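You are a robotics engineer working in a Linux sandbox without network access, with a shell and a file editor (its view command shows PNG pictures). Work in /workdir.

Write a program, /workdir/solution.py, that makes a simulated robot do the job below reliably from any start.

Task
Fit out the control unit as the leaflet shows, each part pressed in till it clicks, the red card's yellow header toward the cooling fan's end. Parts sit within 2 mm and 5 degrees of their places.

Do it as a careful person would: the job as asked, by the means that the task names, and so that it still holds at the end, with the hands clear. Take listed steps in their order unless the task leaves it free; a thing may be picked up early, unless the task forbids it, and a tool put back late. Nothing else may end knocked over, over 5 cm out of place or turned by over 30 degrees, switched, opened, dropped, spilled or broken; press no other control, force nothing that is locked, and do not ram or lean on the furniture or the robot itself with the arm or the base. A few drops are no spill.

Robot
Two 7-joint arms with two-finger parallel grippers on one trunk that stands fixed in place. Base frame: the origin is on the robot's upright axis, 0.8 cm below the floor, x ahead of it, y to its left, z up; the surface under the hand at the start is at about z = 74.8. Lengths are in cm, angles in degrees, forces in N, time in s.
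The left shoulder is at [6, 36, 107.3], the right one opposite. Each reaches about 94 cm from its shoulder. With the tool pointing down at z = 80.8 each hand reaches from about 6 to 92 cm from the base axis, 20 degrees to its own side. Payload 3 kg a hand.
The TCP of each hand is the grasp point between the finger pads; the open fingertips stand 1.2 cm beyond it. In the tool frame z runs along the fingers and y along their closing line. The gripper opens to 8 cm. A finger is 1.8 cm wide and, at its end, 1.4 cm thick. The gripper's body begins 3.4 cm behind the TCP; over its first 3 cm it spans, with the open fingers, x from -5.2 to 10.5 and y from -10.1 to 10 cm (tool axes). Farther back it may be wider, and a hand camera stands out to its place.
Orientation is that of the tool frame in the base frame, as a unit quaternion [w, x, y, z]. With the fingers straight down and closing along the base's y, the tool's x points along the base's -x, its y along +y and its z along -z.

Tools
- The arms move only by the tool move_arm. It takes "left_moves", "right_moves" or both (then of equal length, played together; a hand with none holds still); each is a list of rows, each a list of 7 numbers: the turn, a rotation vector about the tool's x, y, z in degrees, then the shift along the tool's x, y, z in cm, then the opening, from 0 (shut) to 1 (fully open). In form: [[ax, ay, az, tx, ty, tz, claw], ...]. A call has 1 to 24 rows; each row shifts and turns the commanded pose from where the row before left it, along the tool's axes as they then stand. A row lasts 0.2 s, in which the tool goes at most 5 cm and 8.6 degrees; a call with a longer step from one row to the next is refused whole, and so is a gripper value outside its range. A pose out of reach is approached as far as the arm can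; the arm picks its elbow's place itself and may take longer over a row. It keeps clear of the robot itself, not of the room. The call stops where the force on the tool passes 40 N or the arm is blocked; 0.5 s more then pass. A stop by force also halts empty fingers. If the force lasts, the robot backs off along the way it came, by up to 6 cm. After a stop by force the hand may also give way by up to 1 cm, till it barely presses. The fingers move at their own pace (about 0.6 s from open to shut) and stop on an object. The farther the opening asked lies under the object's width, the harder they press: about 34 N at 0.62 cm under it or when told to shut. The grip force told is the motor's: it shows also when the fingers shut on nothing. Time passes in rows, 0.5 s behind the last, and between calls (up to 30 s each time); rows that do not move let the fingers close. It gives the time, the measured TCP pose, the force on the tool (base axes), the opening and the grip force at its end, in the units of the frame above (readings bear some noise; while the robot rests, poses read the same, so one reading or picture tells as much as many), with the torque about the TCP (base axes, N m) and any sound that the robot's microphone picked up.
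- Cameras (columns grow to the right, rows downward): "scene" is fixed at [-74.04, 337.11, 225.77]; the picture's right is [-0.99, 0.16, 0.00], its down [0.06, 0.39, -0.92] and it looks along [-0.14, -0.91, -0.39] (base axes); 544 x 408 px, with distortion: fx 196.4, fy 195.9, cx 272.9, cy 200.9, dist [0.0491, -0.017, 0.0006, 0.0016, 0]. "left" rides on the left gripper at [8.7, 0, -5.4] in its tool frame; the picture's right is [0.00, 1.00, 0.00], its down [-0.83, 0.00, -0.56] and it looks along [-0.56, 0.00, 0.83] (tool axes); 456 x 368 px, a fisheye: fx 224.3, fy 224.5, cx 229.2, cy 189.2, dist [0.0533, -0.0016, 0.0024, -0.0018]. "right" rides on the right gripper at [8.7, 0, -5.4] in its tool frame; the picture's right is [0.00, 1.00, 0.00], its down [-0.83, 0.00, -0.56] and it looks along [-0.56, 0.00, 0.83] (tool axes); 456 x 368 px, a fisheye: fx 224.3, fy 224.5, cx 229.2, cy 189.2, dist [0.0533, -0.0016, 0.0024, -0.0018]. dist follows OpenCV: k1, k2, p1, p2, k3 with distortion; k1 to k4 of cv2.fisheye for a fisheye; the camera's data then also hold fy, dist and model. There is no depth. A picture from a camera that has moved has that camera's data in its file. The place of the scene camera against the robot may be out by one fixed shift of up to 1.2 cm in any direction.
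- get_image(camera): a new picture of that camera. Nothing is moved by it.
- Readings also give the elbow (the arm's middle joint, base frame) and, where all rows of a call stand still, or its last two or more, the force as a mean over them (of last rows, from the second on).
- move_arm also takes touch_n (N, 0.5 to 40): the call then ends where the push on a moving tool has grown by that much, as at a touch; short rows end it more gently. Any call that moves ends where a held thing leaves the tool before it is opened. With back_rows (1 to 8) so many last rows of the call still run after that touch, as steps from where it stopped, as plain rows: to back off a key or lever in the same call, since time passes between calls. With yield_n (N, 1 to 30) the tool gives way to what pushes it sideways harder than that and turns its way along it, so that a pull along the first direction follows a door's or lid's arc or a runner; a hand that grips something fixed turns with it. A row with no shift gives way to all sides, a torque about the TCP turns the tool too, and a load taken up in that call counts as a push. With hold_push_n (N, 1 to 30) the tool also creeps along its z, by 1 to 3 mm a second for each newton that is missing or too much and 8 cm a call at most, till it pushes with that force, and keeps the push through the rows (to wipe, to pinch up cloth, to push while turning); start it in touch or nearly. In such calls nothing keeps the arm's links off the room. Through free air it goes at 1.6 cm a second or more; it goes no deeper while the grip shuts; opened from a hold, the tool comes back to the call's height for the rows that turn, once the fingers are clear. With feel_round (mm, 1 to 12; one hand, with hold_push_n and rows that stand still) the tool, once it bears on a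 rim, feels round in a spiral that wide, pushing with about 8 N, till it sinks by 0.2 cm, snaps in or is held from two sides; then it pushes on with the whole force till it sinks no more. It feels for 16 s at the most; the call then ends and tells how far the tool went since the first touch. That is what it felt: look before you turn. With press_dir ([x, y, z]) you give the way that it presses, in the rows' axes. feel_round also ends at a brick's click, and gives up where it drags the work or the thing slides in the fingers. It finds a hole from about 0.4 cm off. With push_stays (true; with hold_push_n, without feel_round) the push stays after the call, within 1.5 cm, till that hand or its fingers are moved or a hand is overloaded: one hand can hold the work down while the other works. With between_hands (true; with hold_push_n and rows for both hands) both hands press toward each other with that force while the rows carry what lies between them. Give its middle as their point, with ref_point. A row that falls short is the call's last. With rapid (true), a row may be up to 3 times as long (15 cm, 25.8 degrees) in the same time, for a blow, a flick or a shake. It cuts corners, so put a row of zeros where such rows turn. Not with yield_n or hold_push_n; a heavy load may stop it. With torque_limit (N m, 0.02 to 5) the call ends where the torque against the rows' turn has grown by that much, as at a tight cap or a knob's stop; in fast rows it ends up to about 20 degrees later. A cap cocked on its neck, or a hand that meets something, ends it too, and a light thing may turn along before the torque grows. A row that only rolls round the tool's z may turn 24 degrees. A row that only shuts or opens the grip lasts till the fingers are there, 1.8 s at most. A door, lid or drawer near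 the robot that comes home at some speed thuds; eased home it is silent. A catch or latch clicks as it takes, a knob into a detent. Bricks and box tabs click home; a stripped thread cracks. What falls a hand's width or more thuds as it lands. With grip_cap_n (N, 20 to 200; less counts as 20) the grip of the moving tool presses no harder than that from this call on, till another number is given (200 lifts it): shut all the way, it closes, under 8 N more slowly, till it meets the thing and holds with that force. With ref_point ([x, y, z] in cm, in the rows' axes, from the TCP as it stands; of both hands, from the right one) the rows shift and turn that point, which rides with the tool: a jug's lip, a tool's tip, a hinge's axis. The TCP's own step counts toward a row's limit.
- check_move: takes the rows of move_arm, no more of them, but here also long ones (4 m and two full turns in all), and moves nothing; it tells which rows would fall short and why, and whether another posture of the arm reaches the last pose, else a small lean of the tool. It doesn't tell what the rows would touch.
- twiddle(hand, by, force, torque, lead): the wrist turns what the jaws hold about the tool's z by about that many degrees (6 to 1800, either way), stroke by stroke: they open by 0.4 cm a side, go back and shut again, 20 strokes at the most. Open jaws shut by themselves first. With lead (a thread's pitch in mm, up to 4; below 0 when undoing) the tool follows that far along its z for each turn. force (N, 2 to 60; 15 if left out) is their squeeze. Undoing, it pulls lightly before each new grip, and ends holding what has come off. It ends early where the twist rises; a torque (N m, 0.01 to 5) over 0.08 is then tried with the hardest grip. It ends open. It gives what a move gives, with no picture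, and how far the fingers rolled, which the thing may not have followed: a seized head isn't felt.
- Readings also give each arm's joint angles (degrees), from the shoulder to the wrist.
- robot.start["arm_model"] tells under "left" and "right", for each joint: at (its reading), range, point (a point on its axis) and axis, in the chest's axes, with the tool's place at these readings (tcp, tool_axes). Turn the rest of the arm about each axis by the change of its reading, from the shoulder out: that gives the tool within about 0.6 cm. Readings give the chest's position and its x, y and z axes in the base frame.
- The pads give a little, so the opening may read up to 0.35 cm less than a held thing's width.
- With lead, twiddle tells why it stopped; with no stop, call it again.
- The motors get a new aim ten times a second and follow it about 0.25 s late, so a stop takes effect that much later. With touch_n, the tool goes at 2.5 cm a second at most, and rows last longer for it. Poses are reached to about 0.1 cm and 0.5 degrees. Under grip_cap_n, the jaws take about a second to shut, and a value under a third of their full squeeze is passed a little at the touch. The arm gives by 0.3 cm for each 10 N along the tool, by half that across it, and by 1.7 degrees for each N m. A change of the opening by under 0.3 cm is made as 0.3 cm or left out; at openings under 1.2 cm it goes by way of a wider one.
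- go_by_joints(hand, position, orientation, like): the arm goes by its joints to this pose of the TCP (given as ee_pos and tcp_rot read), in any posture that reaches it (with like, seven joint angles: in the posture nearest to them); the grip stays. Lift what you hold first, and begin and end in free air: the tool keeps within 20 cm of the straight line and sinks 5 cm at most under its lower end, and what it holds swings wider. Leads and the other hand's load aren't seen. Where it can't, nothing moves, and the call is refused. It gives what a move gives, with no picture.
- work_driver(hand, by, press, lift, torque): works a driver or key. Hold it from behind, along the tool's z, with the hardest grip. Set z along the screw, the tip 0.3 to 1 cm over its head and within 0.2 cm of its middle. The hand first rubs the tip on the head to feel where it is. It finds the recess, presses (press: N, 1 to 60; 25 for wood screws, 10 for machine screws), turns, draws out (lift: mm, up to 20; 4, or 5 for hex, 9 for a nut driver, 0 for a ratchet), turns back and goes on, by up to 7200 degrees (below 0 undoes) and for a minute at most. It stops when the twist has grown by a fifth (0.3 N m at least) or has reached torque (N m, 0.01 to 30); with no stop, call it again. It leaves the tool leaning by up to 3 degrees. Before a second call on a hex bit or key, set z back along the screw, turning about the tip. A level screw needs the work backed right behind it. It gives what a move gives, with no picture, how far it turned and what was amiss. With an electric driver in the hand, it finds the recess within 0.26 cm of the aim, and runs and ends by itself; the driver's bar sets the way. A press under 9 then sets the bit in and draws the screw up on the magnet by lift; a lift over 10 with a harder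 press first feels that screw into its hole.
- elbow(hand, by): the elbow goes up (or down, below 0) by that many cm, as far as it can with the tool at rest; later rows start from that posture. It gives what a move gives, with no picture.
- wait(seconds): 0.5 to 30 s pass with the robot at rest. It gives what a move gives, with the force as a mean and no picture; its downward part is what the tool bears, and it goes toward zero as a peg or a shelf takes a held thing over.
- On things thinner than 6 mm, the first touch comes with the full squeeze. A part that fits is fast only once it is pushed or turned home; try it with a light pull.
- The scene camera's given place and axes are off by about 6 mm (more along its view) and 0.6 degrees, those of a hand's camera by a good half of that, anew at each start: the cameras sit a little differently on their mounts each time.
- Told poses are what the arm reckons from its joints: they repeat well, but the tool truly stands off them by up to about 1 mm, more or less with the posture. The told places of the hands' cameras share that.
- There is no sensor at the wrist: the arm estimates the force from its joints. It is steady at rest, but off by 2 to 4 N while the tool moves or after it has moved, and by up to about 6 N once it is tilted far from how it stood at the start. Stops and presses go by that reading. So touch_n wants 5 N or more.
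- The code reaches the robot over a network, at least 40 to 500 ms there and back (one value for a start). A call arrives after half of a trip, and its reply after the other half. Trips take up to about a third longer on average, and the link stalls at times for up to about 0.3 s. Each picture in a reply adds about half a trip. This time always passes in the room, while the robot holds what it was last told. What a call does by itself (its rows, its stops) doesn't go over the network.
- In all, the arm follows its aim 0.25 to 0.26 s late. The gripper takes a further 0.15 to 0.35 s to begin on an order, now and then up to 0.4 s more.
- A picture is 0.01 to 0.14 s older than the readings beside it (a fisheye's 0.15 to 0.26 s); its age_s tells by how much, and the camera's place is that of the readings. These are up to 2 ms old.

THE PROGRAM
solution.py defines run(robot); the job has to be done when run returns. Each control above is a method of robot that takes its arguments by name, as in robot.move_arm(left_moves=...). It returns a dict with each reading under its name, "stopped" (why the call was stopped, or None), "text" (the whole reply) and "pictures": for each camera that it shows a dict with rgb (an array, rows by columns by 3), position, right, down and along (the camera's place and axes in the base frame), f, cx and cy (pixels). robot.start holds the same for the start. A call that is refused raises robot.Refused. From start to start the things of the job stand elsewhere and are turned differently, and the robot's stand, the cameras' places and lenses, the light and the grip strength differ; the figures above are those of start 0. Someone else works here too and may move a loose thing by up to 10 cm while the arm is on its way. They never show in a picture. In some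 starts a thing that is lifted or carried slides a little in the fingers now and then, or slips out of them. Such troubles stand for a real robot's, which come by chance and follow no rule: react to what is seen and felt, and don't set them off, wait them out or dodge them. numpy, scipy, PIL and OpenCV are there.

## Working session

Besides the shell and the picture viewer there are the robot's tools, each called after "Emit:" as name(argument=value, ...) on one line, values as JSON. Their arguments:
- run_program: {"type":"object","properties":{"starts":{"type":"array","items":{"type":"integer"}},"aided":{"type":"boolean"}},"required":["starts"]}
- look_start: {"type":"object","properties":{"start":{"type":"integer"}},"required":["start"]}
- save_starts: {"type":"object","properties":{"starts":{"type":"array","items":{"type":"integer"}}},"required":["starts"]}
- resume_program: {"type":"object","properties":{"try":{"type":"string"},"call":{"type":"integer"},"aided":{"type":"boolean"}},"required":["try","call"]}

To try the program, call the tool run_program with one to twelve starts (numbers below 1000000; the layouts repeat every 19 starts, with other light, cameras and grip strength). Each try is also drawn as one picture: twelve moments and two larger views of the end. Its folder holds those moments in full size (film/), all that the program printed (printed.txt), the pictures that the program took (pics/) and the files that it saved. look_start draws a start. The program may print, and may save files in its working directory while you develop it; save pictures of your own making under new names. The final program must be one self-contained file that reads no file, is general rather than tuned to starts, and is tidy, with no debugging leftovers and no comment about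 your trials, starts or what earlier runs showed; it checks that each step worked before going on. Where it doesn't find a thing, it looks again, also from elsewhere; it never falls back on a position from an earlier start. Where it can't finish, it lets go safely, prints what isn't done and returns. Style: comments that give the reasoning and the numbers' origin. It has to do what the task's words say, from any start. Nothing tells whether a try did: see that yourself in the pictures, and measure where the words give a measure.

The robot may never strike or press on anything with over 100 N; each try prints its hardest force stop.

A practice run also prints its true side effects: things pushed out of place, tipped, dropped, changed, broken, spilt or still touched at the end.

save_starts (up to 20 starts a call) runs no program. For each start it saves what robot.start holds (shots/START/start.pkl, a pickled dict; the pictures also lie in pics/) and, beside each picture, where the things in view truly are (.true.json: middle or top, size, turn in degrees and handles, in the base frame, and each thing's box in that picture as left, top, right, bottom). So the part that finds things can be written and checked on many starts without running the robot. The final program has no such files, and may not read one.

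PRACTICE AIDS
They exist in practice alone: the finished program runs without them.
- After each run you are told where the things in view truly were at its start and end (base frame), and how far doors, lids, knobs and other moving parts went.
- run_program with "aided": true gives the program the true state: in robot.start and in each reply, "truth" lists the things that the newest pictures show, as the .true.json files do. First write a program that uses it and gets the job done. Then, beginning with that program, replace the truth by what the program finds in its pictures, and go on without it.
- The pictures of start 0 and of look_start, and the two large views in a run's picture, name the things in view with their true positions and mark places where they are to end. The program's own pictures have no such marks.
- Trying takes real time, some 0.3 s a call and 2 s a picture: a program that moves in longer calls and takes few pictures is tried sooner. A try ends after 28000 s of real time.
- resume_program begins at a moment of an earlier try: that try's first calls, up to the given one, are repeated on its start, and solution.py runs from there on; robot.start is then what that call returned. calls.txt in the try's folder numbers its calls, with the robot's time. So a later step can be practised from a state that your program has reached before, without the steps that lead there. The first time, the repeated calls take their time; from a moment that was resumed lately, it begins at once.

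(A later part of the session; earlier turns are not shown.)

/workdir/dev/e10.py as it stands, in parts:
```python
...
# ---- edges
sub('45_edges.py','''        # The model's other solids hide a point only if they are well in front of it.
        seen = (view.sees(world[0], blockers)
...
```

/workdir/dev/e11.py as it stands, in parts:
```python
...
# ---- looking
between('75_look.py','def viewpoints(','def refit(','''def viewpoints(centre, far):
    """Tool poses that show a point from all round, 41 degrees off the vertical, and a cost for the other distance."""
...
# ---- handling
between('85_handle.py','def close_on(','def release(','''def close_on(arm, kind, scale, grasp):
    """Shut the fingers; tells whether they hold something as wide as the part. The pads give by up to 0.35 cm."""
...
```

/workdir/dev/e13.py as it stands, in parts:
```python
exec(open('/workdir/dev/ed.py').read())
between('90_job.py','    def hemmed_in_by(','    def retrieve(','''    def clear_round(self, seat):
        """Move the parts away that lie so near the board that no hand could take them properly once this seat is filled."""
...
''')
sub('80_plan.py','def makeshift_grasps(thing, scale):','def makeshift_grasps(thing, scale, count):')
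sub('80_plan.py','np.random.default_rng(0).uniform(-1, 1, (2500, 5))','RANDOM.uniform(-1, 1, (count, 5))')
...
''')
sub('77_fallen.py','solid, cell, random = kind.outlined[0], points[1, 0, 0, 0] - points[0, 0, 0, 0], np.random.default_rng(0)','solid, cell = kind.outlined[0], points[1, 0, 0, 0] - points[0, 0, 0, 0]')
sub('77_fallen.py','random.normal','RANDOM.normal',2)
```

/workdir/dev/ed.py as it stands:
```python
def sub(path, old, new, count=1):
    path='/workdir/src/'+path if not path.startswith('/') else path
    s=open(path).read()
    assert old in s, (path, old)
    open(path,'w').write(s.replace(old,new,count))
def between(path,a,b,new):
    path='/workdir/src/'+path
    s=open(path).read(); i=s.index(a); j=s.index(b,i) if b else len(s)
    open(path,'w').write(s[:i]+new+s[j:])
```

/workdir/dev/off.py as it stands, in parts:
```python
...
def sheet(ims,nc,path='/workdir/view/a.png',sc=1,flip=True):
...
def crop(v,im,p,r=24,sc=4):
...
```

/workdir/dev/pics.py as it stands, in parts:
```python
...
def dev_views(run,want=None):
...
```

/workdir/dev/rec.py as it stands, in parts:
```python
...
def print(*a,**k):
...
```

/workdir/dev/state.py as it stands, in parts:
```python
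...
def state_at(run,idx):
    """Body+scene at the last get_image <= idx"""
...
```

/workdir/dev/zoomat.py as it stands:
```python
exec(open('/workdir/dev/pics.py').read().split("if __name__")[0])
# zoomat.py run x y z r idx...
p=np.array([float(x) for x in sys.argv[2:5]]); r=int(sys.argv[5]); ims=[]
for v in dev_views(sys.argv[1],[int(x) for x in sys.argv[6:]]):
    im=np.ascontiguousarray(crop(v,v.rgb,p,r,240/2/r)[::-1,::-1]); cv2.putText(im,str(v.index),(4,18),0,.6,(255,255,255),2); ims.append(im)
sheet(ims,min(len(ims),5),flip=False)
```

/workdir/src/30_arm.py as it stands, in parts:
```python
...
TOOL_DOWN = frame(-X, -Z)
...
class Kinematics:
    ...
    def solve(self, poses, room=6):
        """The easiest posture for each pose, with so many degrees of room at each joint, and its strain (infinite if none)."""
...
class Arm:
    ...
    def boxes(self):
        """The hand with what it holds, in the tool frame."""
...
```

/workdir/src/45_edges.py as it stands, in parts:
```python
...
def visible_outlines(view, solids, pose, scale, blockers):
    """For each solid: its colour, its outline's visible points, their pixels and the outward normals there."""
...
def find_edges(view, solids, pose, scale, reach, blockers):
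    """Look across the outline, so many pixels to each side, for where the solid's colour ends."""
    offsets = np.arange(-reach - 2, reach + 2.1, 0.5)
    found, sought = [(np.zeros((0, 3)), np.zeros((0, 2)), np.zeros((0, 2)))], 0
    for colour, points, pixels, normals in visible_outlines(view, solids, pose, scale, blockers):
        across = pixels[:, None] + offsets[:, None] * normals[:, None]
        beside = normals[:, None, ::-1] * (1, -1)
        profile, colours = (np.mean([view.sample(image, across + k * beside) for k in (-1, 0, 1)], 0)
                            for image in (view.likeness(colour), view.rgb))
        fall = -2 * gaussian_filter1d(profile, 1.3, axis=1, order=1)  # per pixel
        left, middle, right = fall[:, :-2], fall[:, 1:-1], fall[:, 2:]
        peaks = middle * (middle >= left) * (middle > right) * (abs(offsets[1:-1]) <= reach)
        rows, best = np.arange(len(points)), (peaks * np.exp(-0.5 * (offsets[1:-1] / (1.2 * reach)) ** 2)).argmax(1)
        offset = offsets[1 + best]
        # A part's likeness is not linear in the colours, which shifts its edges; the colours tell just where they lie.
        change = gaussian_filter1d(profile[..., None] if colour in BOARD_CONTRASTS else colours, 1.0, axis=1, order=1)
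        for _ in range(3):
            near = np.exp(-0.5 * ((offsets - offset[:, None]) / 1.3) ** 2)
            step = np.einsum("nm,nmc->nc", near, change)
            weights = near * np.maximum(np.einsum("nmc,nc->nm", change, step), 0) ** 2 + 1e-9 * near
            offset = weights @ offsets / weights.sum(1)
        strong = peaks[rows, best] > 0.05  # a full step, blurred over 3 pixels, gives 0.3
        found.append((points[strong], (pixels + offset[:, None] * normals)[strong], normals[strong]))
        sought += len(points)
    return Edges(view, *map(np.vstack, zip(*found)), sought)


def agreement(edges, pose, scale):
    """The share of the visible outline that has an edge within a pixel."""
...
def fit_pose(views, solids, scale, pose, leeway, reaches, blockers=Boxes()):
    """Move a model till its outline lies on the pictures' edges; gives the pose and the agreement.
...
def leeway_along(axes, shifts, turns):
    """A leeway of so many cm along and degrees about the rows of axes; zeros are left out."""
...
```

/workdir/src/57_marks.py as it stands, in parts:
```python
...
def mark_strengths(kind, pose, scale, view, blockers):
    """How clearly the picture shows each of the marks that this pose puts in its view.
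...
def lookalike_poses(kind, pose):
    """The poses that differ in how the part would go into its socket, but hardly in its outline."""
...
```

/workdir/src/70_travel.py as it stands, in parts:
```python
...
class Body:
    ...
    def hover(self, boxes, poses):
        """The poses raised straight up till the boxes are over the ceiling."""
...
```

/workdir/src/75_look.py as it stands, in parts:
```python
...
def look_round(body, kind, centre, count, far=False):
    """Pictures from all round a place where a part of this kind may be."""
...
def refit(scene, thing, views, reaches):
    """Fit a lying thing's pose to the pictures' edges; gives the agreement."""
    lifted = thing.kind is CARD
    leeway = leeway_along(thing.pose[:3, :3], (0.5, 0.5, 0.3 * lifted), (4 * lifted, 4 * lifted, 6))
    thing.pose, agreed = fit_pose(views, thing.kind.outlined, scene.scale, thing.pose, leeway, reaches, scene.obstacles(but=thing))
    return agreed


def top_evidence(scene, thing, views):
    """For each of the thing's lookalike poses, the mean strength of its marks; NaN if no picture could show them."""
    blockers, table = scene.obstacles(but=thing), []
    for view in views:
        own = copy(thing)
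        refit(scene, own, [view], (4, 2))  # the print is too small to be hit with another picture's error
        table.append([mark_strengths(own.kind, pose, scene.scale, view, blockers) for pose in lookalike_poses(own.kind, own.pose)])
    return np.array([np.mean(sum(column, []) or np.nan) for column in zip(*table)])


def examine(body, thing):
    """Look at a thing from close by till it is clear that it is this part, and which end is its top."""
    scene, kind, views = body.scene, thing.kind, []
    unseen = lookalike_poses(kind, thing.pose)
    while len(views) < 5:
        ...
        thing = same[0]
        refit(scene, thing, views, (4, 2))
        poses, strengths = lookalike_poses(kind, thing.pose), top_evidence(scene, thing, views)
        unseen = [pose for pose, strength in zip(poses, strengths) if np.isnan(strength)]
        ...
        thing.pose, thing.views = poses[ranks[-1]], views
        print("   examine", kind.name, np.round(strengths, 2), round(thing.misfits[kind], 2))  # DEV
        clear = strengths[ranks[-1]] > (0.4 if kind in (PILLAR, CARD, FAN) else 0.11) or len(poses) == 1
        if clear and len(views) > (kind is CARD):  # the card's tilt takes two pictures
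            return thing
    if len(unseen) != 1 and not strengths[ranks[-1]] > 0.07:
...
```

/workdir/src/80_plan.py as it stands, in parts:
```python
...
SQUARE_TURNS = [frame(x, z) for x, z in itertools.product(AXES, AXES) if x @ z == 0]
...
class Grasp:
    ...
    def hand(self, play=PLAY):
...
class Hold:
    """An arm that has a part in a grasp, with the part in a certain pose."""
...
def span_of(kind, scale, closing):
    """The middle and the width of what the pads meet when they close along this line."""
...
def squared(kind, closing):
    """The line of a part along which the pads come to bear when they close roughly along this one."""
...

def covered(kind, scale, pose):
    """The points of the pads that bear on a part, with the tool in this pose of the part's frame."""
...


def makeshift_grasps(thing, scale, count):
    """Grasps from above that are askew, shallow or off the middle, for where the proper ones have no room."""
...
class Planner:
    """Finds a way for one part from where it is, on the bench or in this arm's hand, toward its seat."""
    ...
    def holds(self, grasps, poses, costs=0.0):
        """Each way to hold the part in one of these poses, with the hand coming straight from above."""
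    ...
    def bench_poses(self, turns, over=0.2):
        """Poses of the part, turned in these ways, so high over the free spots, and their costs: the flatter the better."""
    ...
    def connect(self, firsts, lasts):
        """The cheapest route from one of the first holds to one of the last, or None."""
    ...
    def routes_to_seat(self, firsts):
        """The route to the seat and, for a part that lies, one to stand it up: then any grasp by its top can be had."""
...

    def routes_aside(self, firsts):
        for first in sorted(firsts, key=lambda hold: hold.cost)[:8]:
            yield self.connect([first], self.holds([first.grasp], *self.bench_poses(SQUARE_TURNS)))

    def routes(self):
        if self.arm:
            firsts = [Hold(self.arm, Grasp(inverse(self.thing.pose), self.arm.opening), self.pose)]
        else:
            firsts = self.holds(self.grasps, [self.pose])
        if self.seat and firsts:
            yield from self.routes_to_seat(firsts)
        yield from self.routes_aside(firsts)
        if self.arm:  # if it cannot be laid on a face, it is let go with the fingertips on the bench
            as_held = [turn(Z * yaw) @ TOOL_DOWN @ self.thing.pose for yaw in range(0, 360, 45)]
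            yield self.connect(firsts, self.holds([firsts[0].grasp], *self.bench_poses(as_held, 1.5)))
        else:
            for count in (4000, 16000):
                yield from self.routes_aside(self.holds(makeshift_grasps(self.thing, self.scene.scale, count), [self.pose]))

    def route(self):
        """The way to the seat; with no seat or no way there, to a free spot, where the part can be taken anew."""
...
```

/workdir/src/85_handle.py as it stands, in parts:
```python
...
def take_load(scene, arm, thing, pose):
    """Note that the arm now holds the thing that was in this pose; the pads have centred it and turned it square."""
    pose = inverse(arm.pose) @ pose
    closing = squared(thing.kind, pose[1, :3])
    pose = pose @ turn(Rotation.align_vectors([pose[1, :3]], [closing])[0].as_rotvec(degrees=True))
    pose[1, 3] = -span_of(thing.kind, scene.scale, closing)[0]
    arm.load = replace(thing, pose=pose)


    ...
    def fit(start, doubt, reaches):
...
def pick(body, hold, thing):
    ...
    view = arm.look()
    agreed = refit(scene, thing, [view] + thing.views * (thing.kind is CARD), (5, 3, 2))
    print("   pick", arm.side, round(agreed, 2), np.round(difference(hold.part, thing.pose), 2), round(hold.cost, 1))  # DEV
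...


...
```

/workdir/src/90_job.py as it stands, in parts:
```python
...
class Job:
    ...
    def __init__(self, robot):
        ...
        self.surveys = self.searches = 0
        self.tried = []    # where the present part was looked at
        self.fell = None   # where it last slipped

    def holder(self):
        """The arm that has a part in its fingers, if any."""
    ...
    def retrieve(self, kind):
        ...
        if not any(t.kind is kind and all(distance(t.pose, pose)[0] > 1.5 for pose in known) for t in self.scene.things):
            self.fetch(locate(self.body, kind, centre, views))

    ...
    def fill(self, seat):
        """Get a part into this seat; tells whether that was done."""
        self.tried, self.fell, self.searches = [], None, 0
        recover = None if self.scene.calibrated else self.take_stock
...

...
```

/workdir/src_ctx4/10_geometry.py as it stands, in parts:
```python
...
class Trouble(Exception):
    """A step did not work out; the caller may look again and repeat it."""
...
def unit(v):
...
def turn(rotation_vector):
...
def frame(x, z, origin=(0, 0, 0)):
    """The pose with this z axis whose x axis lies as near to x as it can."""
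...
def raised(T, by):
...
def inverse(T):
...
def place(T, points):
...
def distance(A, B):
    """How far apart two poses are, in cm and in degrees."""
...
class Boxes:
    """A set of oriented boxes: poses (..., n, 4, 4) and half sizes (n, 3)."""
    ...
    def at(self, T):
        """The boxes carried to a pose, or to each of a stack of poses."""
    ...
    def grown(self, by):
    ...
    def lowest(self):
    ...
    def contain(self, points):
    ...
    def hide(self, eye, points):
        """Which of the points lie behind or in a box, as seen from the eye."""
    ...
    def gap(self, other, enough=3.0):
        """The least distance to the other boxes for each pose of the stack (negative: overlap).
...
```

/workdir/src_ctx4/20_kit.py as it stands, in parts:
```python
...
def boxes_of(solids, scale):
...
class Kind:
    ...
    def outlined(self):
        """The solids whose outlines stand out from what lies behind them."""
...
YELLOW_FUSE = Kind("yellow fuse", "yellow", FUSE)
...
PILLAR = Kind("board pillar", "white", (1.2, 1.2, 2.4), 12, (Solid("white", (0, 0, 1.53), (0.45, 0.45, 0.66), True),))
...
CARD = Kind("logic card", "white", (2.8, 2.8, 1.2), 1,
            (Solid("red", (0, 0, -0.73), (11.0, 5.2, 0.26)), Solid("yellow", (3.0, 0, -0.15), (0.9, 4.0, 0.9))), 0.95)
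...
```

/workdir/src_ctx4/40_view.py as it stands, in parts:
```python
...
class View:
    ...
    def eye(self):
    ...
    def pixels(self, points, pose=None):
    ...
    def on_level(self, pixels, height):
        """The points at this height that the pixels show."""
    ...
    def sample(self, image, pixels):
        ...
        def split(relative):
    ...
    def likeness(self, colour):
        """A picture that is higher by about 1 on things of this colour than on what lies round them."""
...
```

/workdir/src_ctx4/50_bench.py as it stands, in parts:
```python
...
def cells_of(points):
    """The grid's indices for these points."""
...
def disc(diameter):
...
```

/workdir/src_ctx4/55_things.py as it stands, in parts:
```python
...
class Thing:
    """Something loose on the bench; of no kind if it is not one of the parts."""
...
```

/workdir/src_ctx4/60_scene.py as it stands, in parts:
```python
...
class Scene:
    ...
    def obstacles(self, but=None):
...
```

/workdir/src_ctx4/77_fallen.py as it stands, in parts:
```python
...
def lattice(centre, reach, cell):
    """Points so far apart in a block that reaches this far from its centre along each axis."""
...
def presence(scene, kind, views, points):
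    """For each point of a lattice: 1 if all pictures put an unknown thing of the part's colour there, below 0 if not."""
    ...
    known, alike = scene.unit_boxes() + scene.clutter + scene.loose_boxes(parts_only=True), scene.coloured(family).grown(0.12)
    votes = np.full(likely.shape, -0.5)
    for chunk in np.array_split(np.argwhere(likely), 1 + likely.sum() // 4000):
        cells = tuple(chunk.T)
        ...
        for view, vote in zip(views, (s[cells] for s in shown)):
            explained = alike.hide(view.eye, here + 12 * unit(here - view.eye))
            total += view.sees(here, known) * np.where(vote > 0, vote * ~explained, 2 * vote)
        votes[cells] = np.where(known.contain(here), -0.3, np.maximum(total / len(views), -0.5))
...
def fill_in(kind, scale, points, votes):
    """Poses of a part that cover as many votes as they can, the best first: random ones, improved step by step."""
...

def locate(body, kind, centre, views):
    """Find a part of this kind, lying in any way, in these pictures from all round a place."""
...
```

View /workdir/view/a.png

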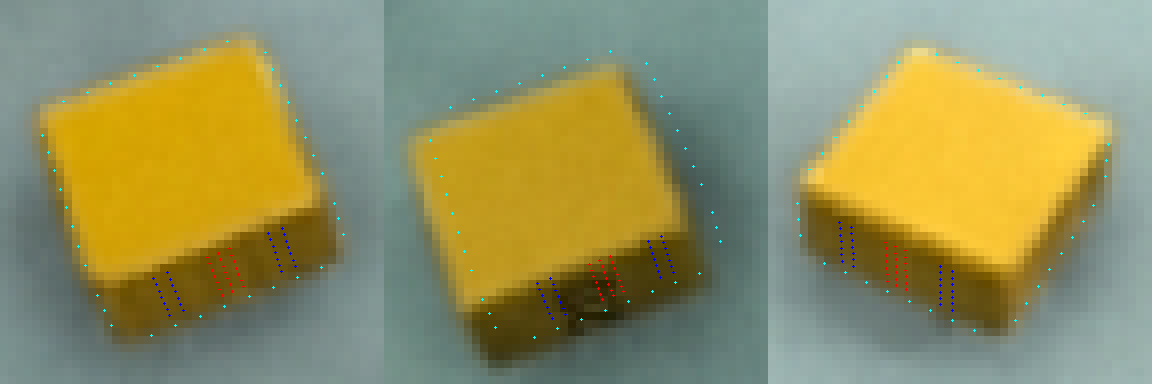

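```bash
cd /workdir && cat > /tmp/e4.py <<'EOF'
exec(open('/workdir/dev/ed.py').read())
sub('75_look.py','''edges; gives the agreement."""''','''edges; gives the pose and the agreement."""''')
sub('75_look.py','''    thing.pose, agreed = fit_pose(views, thing.kind.outlined, scene.scale, thing.pose, leeway, reaches, scene.obstacles(but=thing))
    return agreed
''','''    return fit_pose(views, thing.kind.outlined, scene.scale, thing.pose, leeway, reaches, scene.obstacles(but=thing))
''')
sub('75_look.py','''        own = copy(thing)
        refit(scene, own, [view], (4, 2))  # the print is too small to be hit with another picture's error
        table.append([mark_strengths(own.kind, pose, scene.scale, view, blockers) for pose in lookalike_poses(own.kind, own.pose)])
''','''        own = refit(scene, thing, [view], (4, 2))[0]  # the print is too small to be hit with another picture's error
        table.append([mark_strengths(thing.kind, pose, scene.scale, view, blockers) for pose in lookalike_poses(thing.kind, own)])
''')
sub('75_look.py','''        refit(scene, thing, views, (4, 2))
''','''        thing.pose = refit(scene, thing, views, (4, 2))[0]
''')
sub('85_handle.py','''    agreed = refit(''','''    thing.pose, agreed = refit(''')
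EOF
python3 /tmp/e4.py; cat > dev/t37.py <<'EOF'
exec(open('/workdir/dev/pics.py').read().split("if __name__")[0])
V=list(dev_views('015_start29',[291,294,297,300,303]))
sc=V[-1].scene; t=[t for t in sc.things if t.kind is YELLOW_FUSE][0]
t.pose=refit(sc,t,V,(4,2))[0]; print(top_evidence(sc,t,V))
ims=[]
for v in dev_views('014_start13',[1448,1451,1547,1748]):
    sc=v.scene; t=min([t for t in sc.things if t.kind and t.kind.ways],key=lambda t:np.linalg.norm(t.pose[:3,3]-v.eye))
    pose,ag=refit(sc,t,[v],(5,3,2)); print(v.index,t.kind.name,ag,pose[2])
    p=t.pose[:3,3]; r=50; k=3.4; u=np.round(v.pixels(p))
    for img in (v.rgb,np.dstack([v.likeness('green')*200]*3),np.dstack([(v.likeness('bright green')*1.2+1)*90]*3)):
        im=crop(v,img,p,r,k)
        for _,_,px,_ in visible_outlines(v,t.kind.outlined,pose,sc.scale,Boxes()):
            for q in px: cv2.circle(im,tuple(((q-u+r+.5)*k).astype(int).tolist()),1,(255,0,255),-1)
        ims.append(im)
sheet(ims,3)
EOF
python3 dev/t37.py; awk '{n=substr($1,2)+0} (n>=1436&&n<=1480)' runs/014_start13/log.txt | grep -v swing | cut -c1-110
```

```text
[ 0.22 -0.    0.01 -0.02]
1448 3-way terminal block 1.0 [-1.    0.    0.   75.65]
1451 3-way terminal block 0.2391304347826087 [-0.    1.    0.   75.13]
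1547 5-way terminal block 0.21428571428571427 [ 0.   -0.01  1.   77.3 ]
1748 4-way terminal block 0.640625 [ 0.03  0.04  1.   78.39]
[1436] HEARD thud
[1436] DROP 3-way terminal block [43.7 26.8 85. ]
[1436] Looking for it: the 3-way terminal block slipped out of the fingers.
[1448]    examine 3-way terminal block [ 0.53 -0.29  0.21 -0.27] 0.5
[1451]    pick right 0.24 [ 0.03  0.    0.    0.   -3.09 -0.  ] 0.0
[1451] Looking again: the 3-way terminal block is no longer where it was.
[1468]    examine 3-way terminal block [ 0.59 -0.66  0.09 -0.09] 0.64
[1471]    pick right 1.0 [ 0.   -0.08 -0.05  0.04 -0.   -0.  ] 0.0
[1476]    load right 0.93 0.93 [ 0.03 -0.01 -0.1 ] [-0.  -0.6 -0. ]
[1476]    route right left True 2.2 3041.7
```

View /workdir/view/a.png

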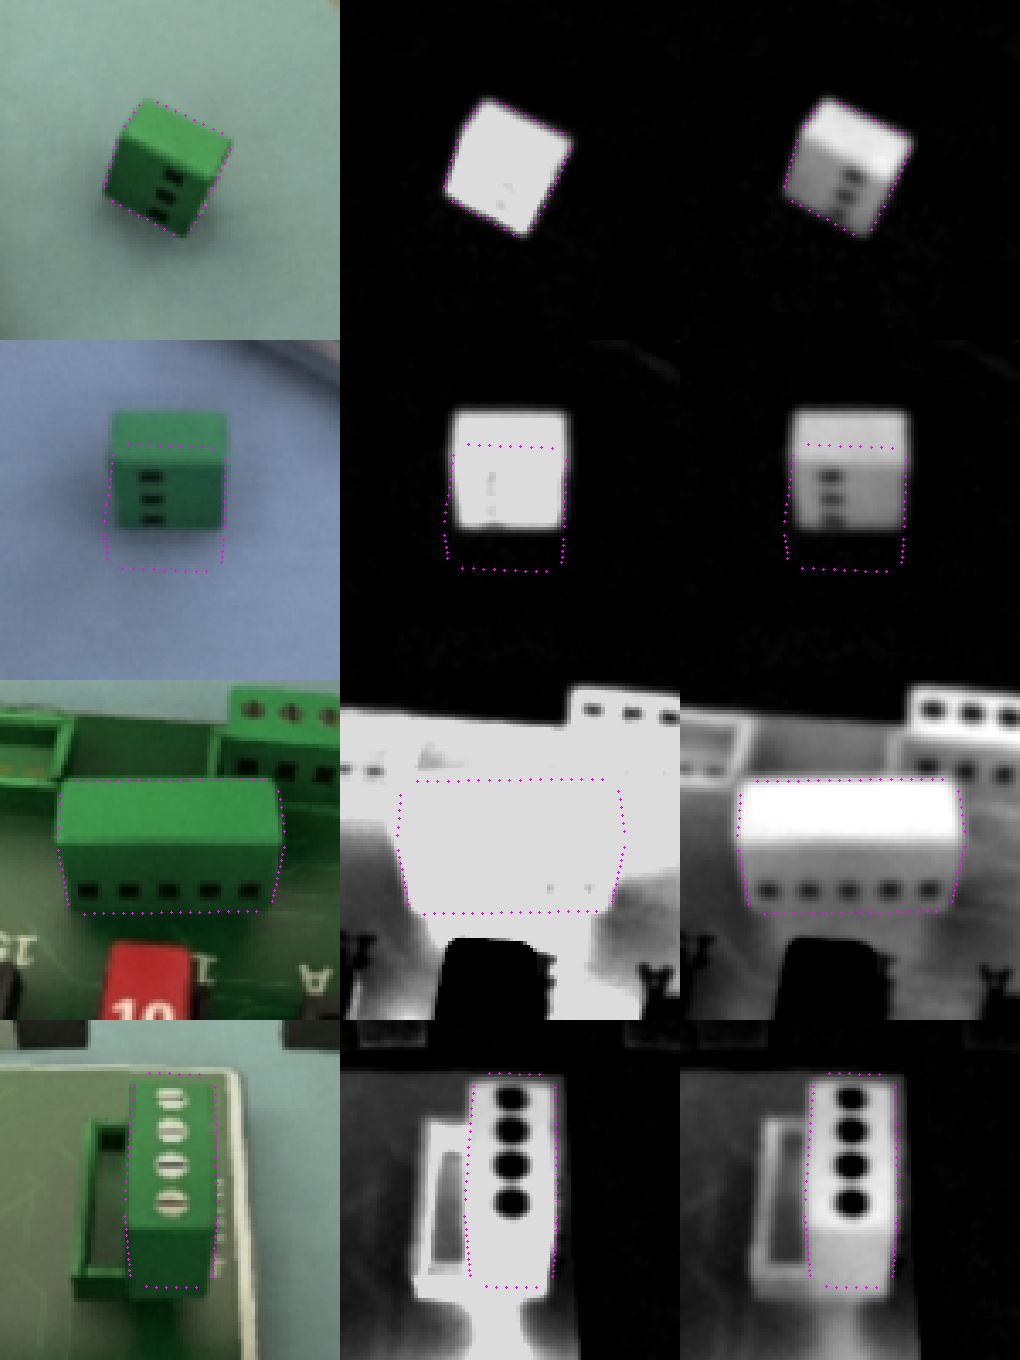

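```bash
cd /workdir && cat > /tmp/e5.py <<'EOF'
exec(open('/workdir/dev/ed.py').read())
sub('45_edges.py','''        profile, colours = (np.mean([view.sample(image, across + k * beside) for k in (-1, 0, 1)], 0)
                            for image in (view.likeness(colour), view.rgb))
''','''        likeness = view.likeness(colour)
        if colour == "green":  # against the circuit board only its brightness tells
            likeness = 0.5 * likeness + 0.7 * view.likeness("bright green")
        profile, colours = (np.mean([view.sample(image, across + k * beside) for k in (-1, 0, 1)], 0) for image in (likeness, view.rgb))
''')
sub('75_look.py','''        thing.pose = refit(scene, thing, views, (4, 2))[0]
''','''        thing.pose, agreed = refit(scene, thing, views, (4, 2))
''')
sub('75_look.py','''round(thing.misfits[kind], 2))  # DEV''','''round(thing.misfits[kind], 2), round(agreed, 2))  # DEV''')
sub('75_look.py','''        if clear and len(views) > (kind is CARD):  # the card's tilt takes two pictures
''','''        if clear and len(views) > (kind is CARD or agreed < 0.8):  # a tilt or a doubtful outline takes two pictures
''')
sub('77_fallen.py','''            explained = alike.hide(view.eye, here + 12 * unit(here - view.eye))
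''','''            past_bench = inner[cells_of(view.on_level(view.pixels(here), scene.height))] == 0
            explained = past_bench | alike.hide(view.eye, here + 12 * unit(here - view.eye))
''')
sub('77_fallen.py','''    votes = np.full(likely.shape, -0.5)
''','''    votes, inner = np.full(likely.shape, -0.5), cv2.erode(scene.top, disc(3))
''')
between('77_fallen.py','def locate(body, kind, centre, views):','','''def identify(body, kind, spot):
    """The part of this kind that lies, in any way, at this spot; None if pictures from all round do not bear that out."""
    scene = body.scene
    views = look_round(body, kind, spot, 5)
    reach = max(kind.outlined[0].size) + 1
    points = lattice(spot, (reach, reach, 0.7 * reach), reach / 24)
    scene.things = [t for t in scene.things if t.kind or not t.boxes.grown(0.5).at(t.pose).contain(spot[None])[0]]
    poses = fill_in(kind, scene.scale, points, presence(scene, kind, views, points))
    leeway = leeway_along(np.eye(3), (0.3,) * 3, (10,) * 3)
    pose, agreed = max((fit_pose(views, kind.outlined, scene.scale, pose, leeway, (4, 3, 2), scene.obstacles())
                        for pose in poses[:24:2]), key=lambda fit: fit[1])
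    print("   located", np.round(pose[:3, 3], 2), np.round(pose[2, :3], 2), round(agreed, 2))  # DEV
    return Thing(kind, pose, boxes_of(kind.solids, scene.scale), {kind: 0.0}, views) if agreed > 0.4 else None


def locate(body, kind, centre, views, ruled_out):
    """Find a part of this kind in these pictures from all round a place. Spots that prove wrong are ruled out."""
    scene = body.scene
    points = lattice((*centre[:2], scene.height + 4), (20, 20, 3.8), 0.4)
    votes = gaussian_filter(presence(scene, kind, views, points), 0.7)
    votes *= np.interp(points[..., 2] - scene.height, (3, 8), (1, 0.5))  # it seldom stays on top of something
    for _ in range(2):
        for wrong in ruled_out:
            votes[np.linalg.norm(points - wrong, axis=-1) < 2.5] *= 0.3
        spot = points[np.unravel_index(votes.argmax(), votes.shape)]
        print("   locate", kind.name, np.round(spot, 1), round(votes.max(), 2))  # DEV
        if votes.max() < 0.1:
            break
        if thing := identify(body, kind, spot):
            scene.things.append(thing)
            return thing
        ruled_out.append(spot)
    raise Trouble(f"no {kind.name} is in sight")


''')
sub('90_job.py','locate(self.body, kind, centre, views)','locate(self.body, kind, centre, views, self.ruled_out)',2)
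sub('90_job.py','''        self.tried = []    # where the present part was looked at
        self.fell = None   # where it last slipped
''','''        self.tried = []      # where the present part was looked at
        self.ruled_out = []  # where it seemed to be, but was not
        self.fell = None     # where it last slipped
''')
sub('90_job.py','self.tried, self.fell, self.searches = [], None, 0','self.tried, self.ruled_out, self.fell, self.searches = [], [], None, 0')
EOF
python3 /tmp/e5.py; python3 dev/t37.py; dev/lg.sh 014_start7 835 1000; python3 dev/calls.py 014_start7 850 868 | grep image | tr '\n' ' '
```

```text
[ 0.22 -0.    0.01 -0.02]
1448 3-way terminal block 1.0 [-1.    0.    0.   75.65]
1451 3-way terminal block 0.2608695652173913 [-0.    1.    0.   75.13]
1547 5-way terminal block 0.7428571428571429 [ 0.   -0.01  1.   77.3 ]
1748 4-way terminal block 0.7727272727272727 [ 0.03  0.04  1.   78.39]
[838] DROP pillar [57.1 -10.8 83.3]|[853] locate pillar [55. -10.8 75.3] 0.91|[867] located [54.96 -10.65 75.43] [-0.71 0.71 0.01] 0.89|[867] no hand can get at the pillar.|[884] no hand can get at the pillar.|[909] load left 0.2 0.2 [-0.02 0. -0.03] [0. 0.1 0. ]|[932] no hand can get at the pillar.|[956] load left 0.45 0.45 [0.05 0. -0.01] [-0. -2. 0.]|[969] load right 0.2 0.2 [-0.01 -0. -0.06] [-0. 0. 0.]|[975] no hand can get at the pillar.|[997] pick left 0.58 [0.07 0.06 0. 0. 0. 0.07] 0.0|
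853 image left 856 image right 858 image right 860 image right 864 image left 867 image right 
```

```bash
cd /workdir && python3 dev/zoomat.py 014_start7 54.96 -10.65 75.43 70 856 858 860 864 867
```

```text
(no output)
```

View /workdir/view/a.png

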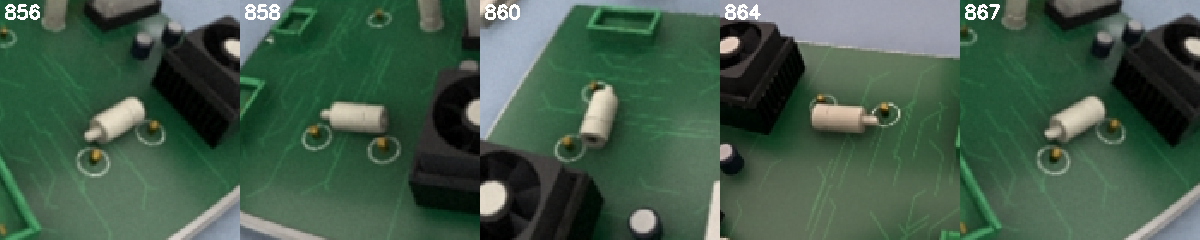

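```bash
cd /workdir && cat > dev/t38.py <<'EOF'
exec(open('/workdir/dev/state.py').read())
body,arm,v=state_at('014_start7',872)
sc=body.scene
t=min([t for t in sc.things if t.kind is PILLAR],key=lambda t:np.linalg.norm(t.pose[:2,3]-(55,-10.6)))
print(inverse(sc.board)@t.pose,sc.scale)
print([(x.kind and x.kind.name,x.pose[:3,3],x.boxes.halves[0]) for x in sc.things if distance(x.pose,t.pose)[0]<14])
p=Planner(body,t)
G=makeshift_grasps(t,sc.scale,16000); print(len(G))
gaps=np.array([g.hand(.25).at(t.pose@g.pose).gap(p.obstacles,1.) for g in G]); print(np.sort(gaps)[-10:])
for i in np.argsort(gaps)[-3:]:
    g=G[i]; print(inverse(sc.board)@t.pose@g.pose,g.width,[ (j,round(float(g.hand(.25).at(t.pose@g.pose).gap(p.obstacles[j:j+1],1.)),2)) for j in range(len(p.obstacles.halves)) if g.hand(.25).at(t.pose@g.pose).gap(p.obstacles[j:j+1],1.)<.2])
T=time.time(); print(p.route() is not None,time.time()-T)
EOF
python3 dev/t38.py
```

```text
[[ 0.71  0.7   0.09  8.95]
 [ 0.05  0.07 -1.    0.03]
 [-0.71  0.71  0.01  0.72]
 [ 0.    0.    0.    1.  ]] 1.0010955555449947
[('board pillar', array([ 54.96, -10.65,  75.43]), array([0.6, 0.6, 1.2]))]
3472
[0.28 0.29 0.31 0.32 0.34 0.34 0.35 0.36 0.38 0.42]
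[[-0.26 -0.97 -0.04  8.99]
 [-0.96  0.26 -0.07  0.13]
 [ 0.07  0.02 -1.    1.76]
 [ 0.    0.    0.    1.  ]] 1.9375604805556434 []
[[-0.3   0.95  0.04  9.13]
 [ 0.95  0.3  -0.1  -0.57]
 [-0.11  0.01 -0.99  1.75]
 [ 0.    0.    0.    1.  ]] 1.6802122237097068 []
[[-0.38  0.92 -0.01  9.31]
 [ 0.92  0.38  0.01 -0.84]
 [ 0.01 -0.   -1.    1.68]
 [ 0.    0.    0.    1.  ]] 1.8553030923047755 []
False 8.813887596130371
```

```bash
cd /workdir && cat >> dev/t38.py <<'EOF'
H=p.holds(G,[p.pose]); print(len(H),sorted(round(h.cost,1) for h in H)[:10]); print([s[:2,3] for s in p.spots])
for i in np.argsort(gaps)[-3:]:
    g=G[i]; tool=t.pose@g.pose; hand=g.hand(.25); hover=body.hover(hand+t.boxes.at(inverse(g.pose)),raised(tool,3))
    print(hand.at(np.linspace(tool,hover,5)).gap(p.obstacles,1.),[a.kinematics.solve(np.array([tool,hover]))[1] for a in body.arms])
for h in sorted(H,key=lambda h:h.cost)[:4]:
    poses,c=p.bench_poses(SQUARE_TURNS); print(len(poses),np.round(h.grasp.pose,2),len(p.holds([h.grasp],poses,c)))
    print([(round((q@h.grasp.pose)[2,2],2),round(h.grasp.hand(.25).at(q@h.grasp.pose).lowest()-sc.height,2)) for q in poses[:24] if (q@h.grasp.pose)[2,2]<-.5])
EOF
python3 dev/t38.py | tail -32 | sed 's/np.float64//g' | cut -c1-200
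```

```text
 [-0.11  0.01 -0.99  1.75]
 [ 0.    0.    0.    1.  ]] 1.6802122237097068 []
[[-0.38  0.92 -0.01  9.31]
 [ 0.92  0.38  0.01 -0.84]
 [ 0.01 -0.   -1.    1.68]
 [ 0.    0.    0.    1.  ]] 1.8553030923047755 []
False 8.85724663734436
212 [(1.3), (1.3), (1.7), (1.7), (1.7), (1.7), (1.8), (1.8), (2.0), (2.0)]
[array([39.,  3.]), array([42., 21.]), array([ 33., -18.]), array([48., 24.]), array([36., -3.]), array([54., 21.]), array([45., 30.])]
[0.36 1.   1.   1.   1.  ] [array([0., 0.]), array([0., 0.])]
[0.38 1.   1.   1.   1.  ] [array([0., 0.]), array([0., 0.])]
[0.42 1.   1.   1.   1.  ] [array([0., 0.]), array([0., 0.])]
168 [[-0.06 -0.7   0.71 -0.61]
 [ 0.02 -0.71 -0.7   0.59]
 [ 1.   -0.02  0.05  0.28]
 [ 0.    0.    0.    1.  ]] 0
[((-0.7), (-4.0)), ((-0.7), (-4.0)), ((-0.7), (-4.0)), ((-0.7), (-4.0)), ((-0.71), (-3.87)), ((-0.71), (-3.87)), ((-0.71), (-3.87)), ((-0.71), (-3.87))]
168 [[-0.06 -0.7   0.71 -0.61]
 [ 0.02 -0.71 -0.7   0.59]
 [ 1.   -0.02  0.05  0.28]
 [ 0.    0.    0.    1.  ]] 0
[((-0.7), (-4.0)), ((-0.7), (-4.0)), ((-0.7), (-4.0)), ((-0.7), (-4.0)), ((-0.71), (-3.87)), ((-0.71), (-3.87)), ((-0.71), (-3.87)), ((-0.71), (-3.87))]
168 [[ 0.03 -0.69  0.72 -0.59]
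 [-0.01 -0.72 -0.69  0.56]
 [ 1.    0.01 -0.03 -0.04]
 [ 0.    0.    0.    1.  ]] 0
[((-0.69), (-4.11)), ((-0.69), (-4.11)), ((-0.69), (-4.11)), ((-0.69), (-4.11)), ((-0.72), (-3.73)), ((-0.72), (-3.73)), ((-0.72), (-3.73)), ((-0.72), (-3.73))]
168 [[ 0.03 -0.69  0.72 -0.59]
 [-0.01 -0.72 -0.69  0.56]
 [ 1.    0.01 -0.03 -0.04]
 [ 0.    0.    0.    1.  ]] 0
[((-0.69), (-4.11)), ((-0.69), (-4.11)), ((-0.69), (-4.11)), ((-0.69), (-4.11)), ((-0.72), (-3.73)), ((-0.72), (-3.73)), ((-0.72), (-3.73)), ((-0.72), (-3.73))]
```

```bash
cd /workdir && cat > /tmp/e6.py <<'EOF'
exec(open('/workdir/dev/ed.py').read())
sub('80_plan.py','''def covered(''','''def turned_square(kind, pose, axis):
    """A part's pose, turned as little as can be till it could bear on a plane that is square to this axis."""
    line = axis @ pose[:3, :3]
    return pose @ turn(Rotation.align_vectors([line], [squared(kind, line)])[0].as_rotvec(degrees=True))


def covered(''')
sub('85_handle.py','''    pose = inverse(arm.pose) @ pose
    closing = squared(thing.kind, pose[1, :3])
    pose = pose @ turn(Rotation.align_vectors([pose[1, :3]], [closing])[0].as_rotvec(degrees=True))
    pose[1, 3] = -span_of(thing.kind, scene.scale, closing)[0]
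''','''    pose = turned_square(thing.kind, inverse(arm.pose) @ pose, Y)
    pose[1, 3] = -span_of(thing.kind, scene.scale, pose[1, :3])[0]
''')
between('80_plan.py','    def routes_aside(self, firsts):','    def route(self):','''    def routes_aside(self, firsts):
        """Routes that lay the part on a face or, failing that, let it go with the fingertips on the bench."""
        for square, first in itertools.product((True, False), sorted(firsts, key=lambda hold: hold.cost)[:8]):
            pose = TOOL_DOWN @ inverse(first.grasp.pose)
            pose, over = (turned_square(self.thing.kind, pose, Z), 0.2) if square else (pose, 1.5)
            turns = [turn(Z * yaw) @ pose for yaw in range(0, 360, 60)]
            yield self.connect([first], self.holds([first.grasp], *self.bench_poses(turns, over)))

    def routes(self):
        if self.arm:
            firsts = [Hold(self.arm, Grasp(inverse(self.thing.pose), self.arm.opening), self.pose)]
        else:
            firsts = self.holds(self.grasps, [self.pose])
        if self.seat and firsts:
            yield from self.routes_to_seat(firsts)
        yield from self.routes_aside(firsts)
        for count in () if self.arm else (4000, 16000):
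            yield from self.routes_aside(self.holds(makeshift_grasps(self.thing, self.scene.scale, count), [self.pose]))

''')
sub('77_fallen.py','''    print("   located"''','''    if kind is PILLAR:  # of all its turns about its axis, the one in which the usual grasps come from above
        pose = frame(Z + 0.01 * X, pose[:3, 2], pose[:3, 3])
    print("   located"''')
EOF
python3 /tmp/e6.py; python3 dev/t38.py | grep -E "^(True|False)"; python3 dev/t30.py | grep -E "^(True|False)"; dev/build.sh
```

```text
True 1.8482050895690918
True
True
True
True
2129 solution.py
```

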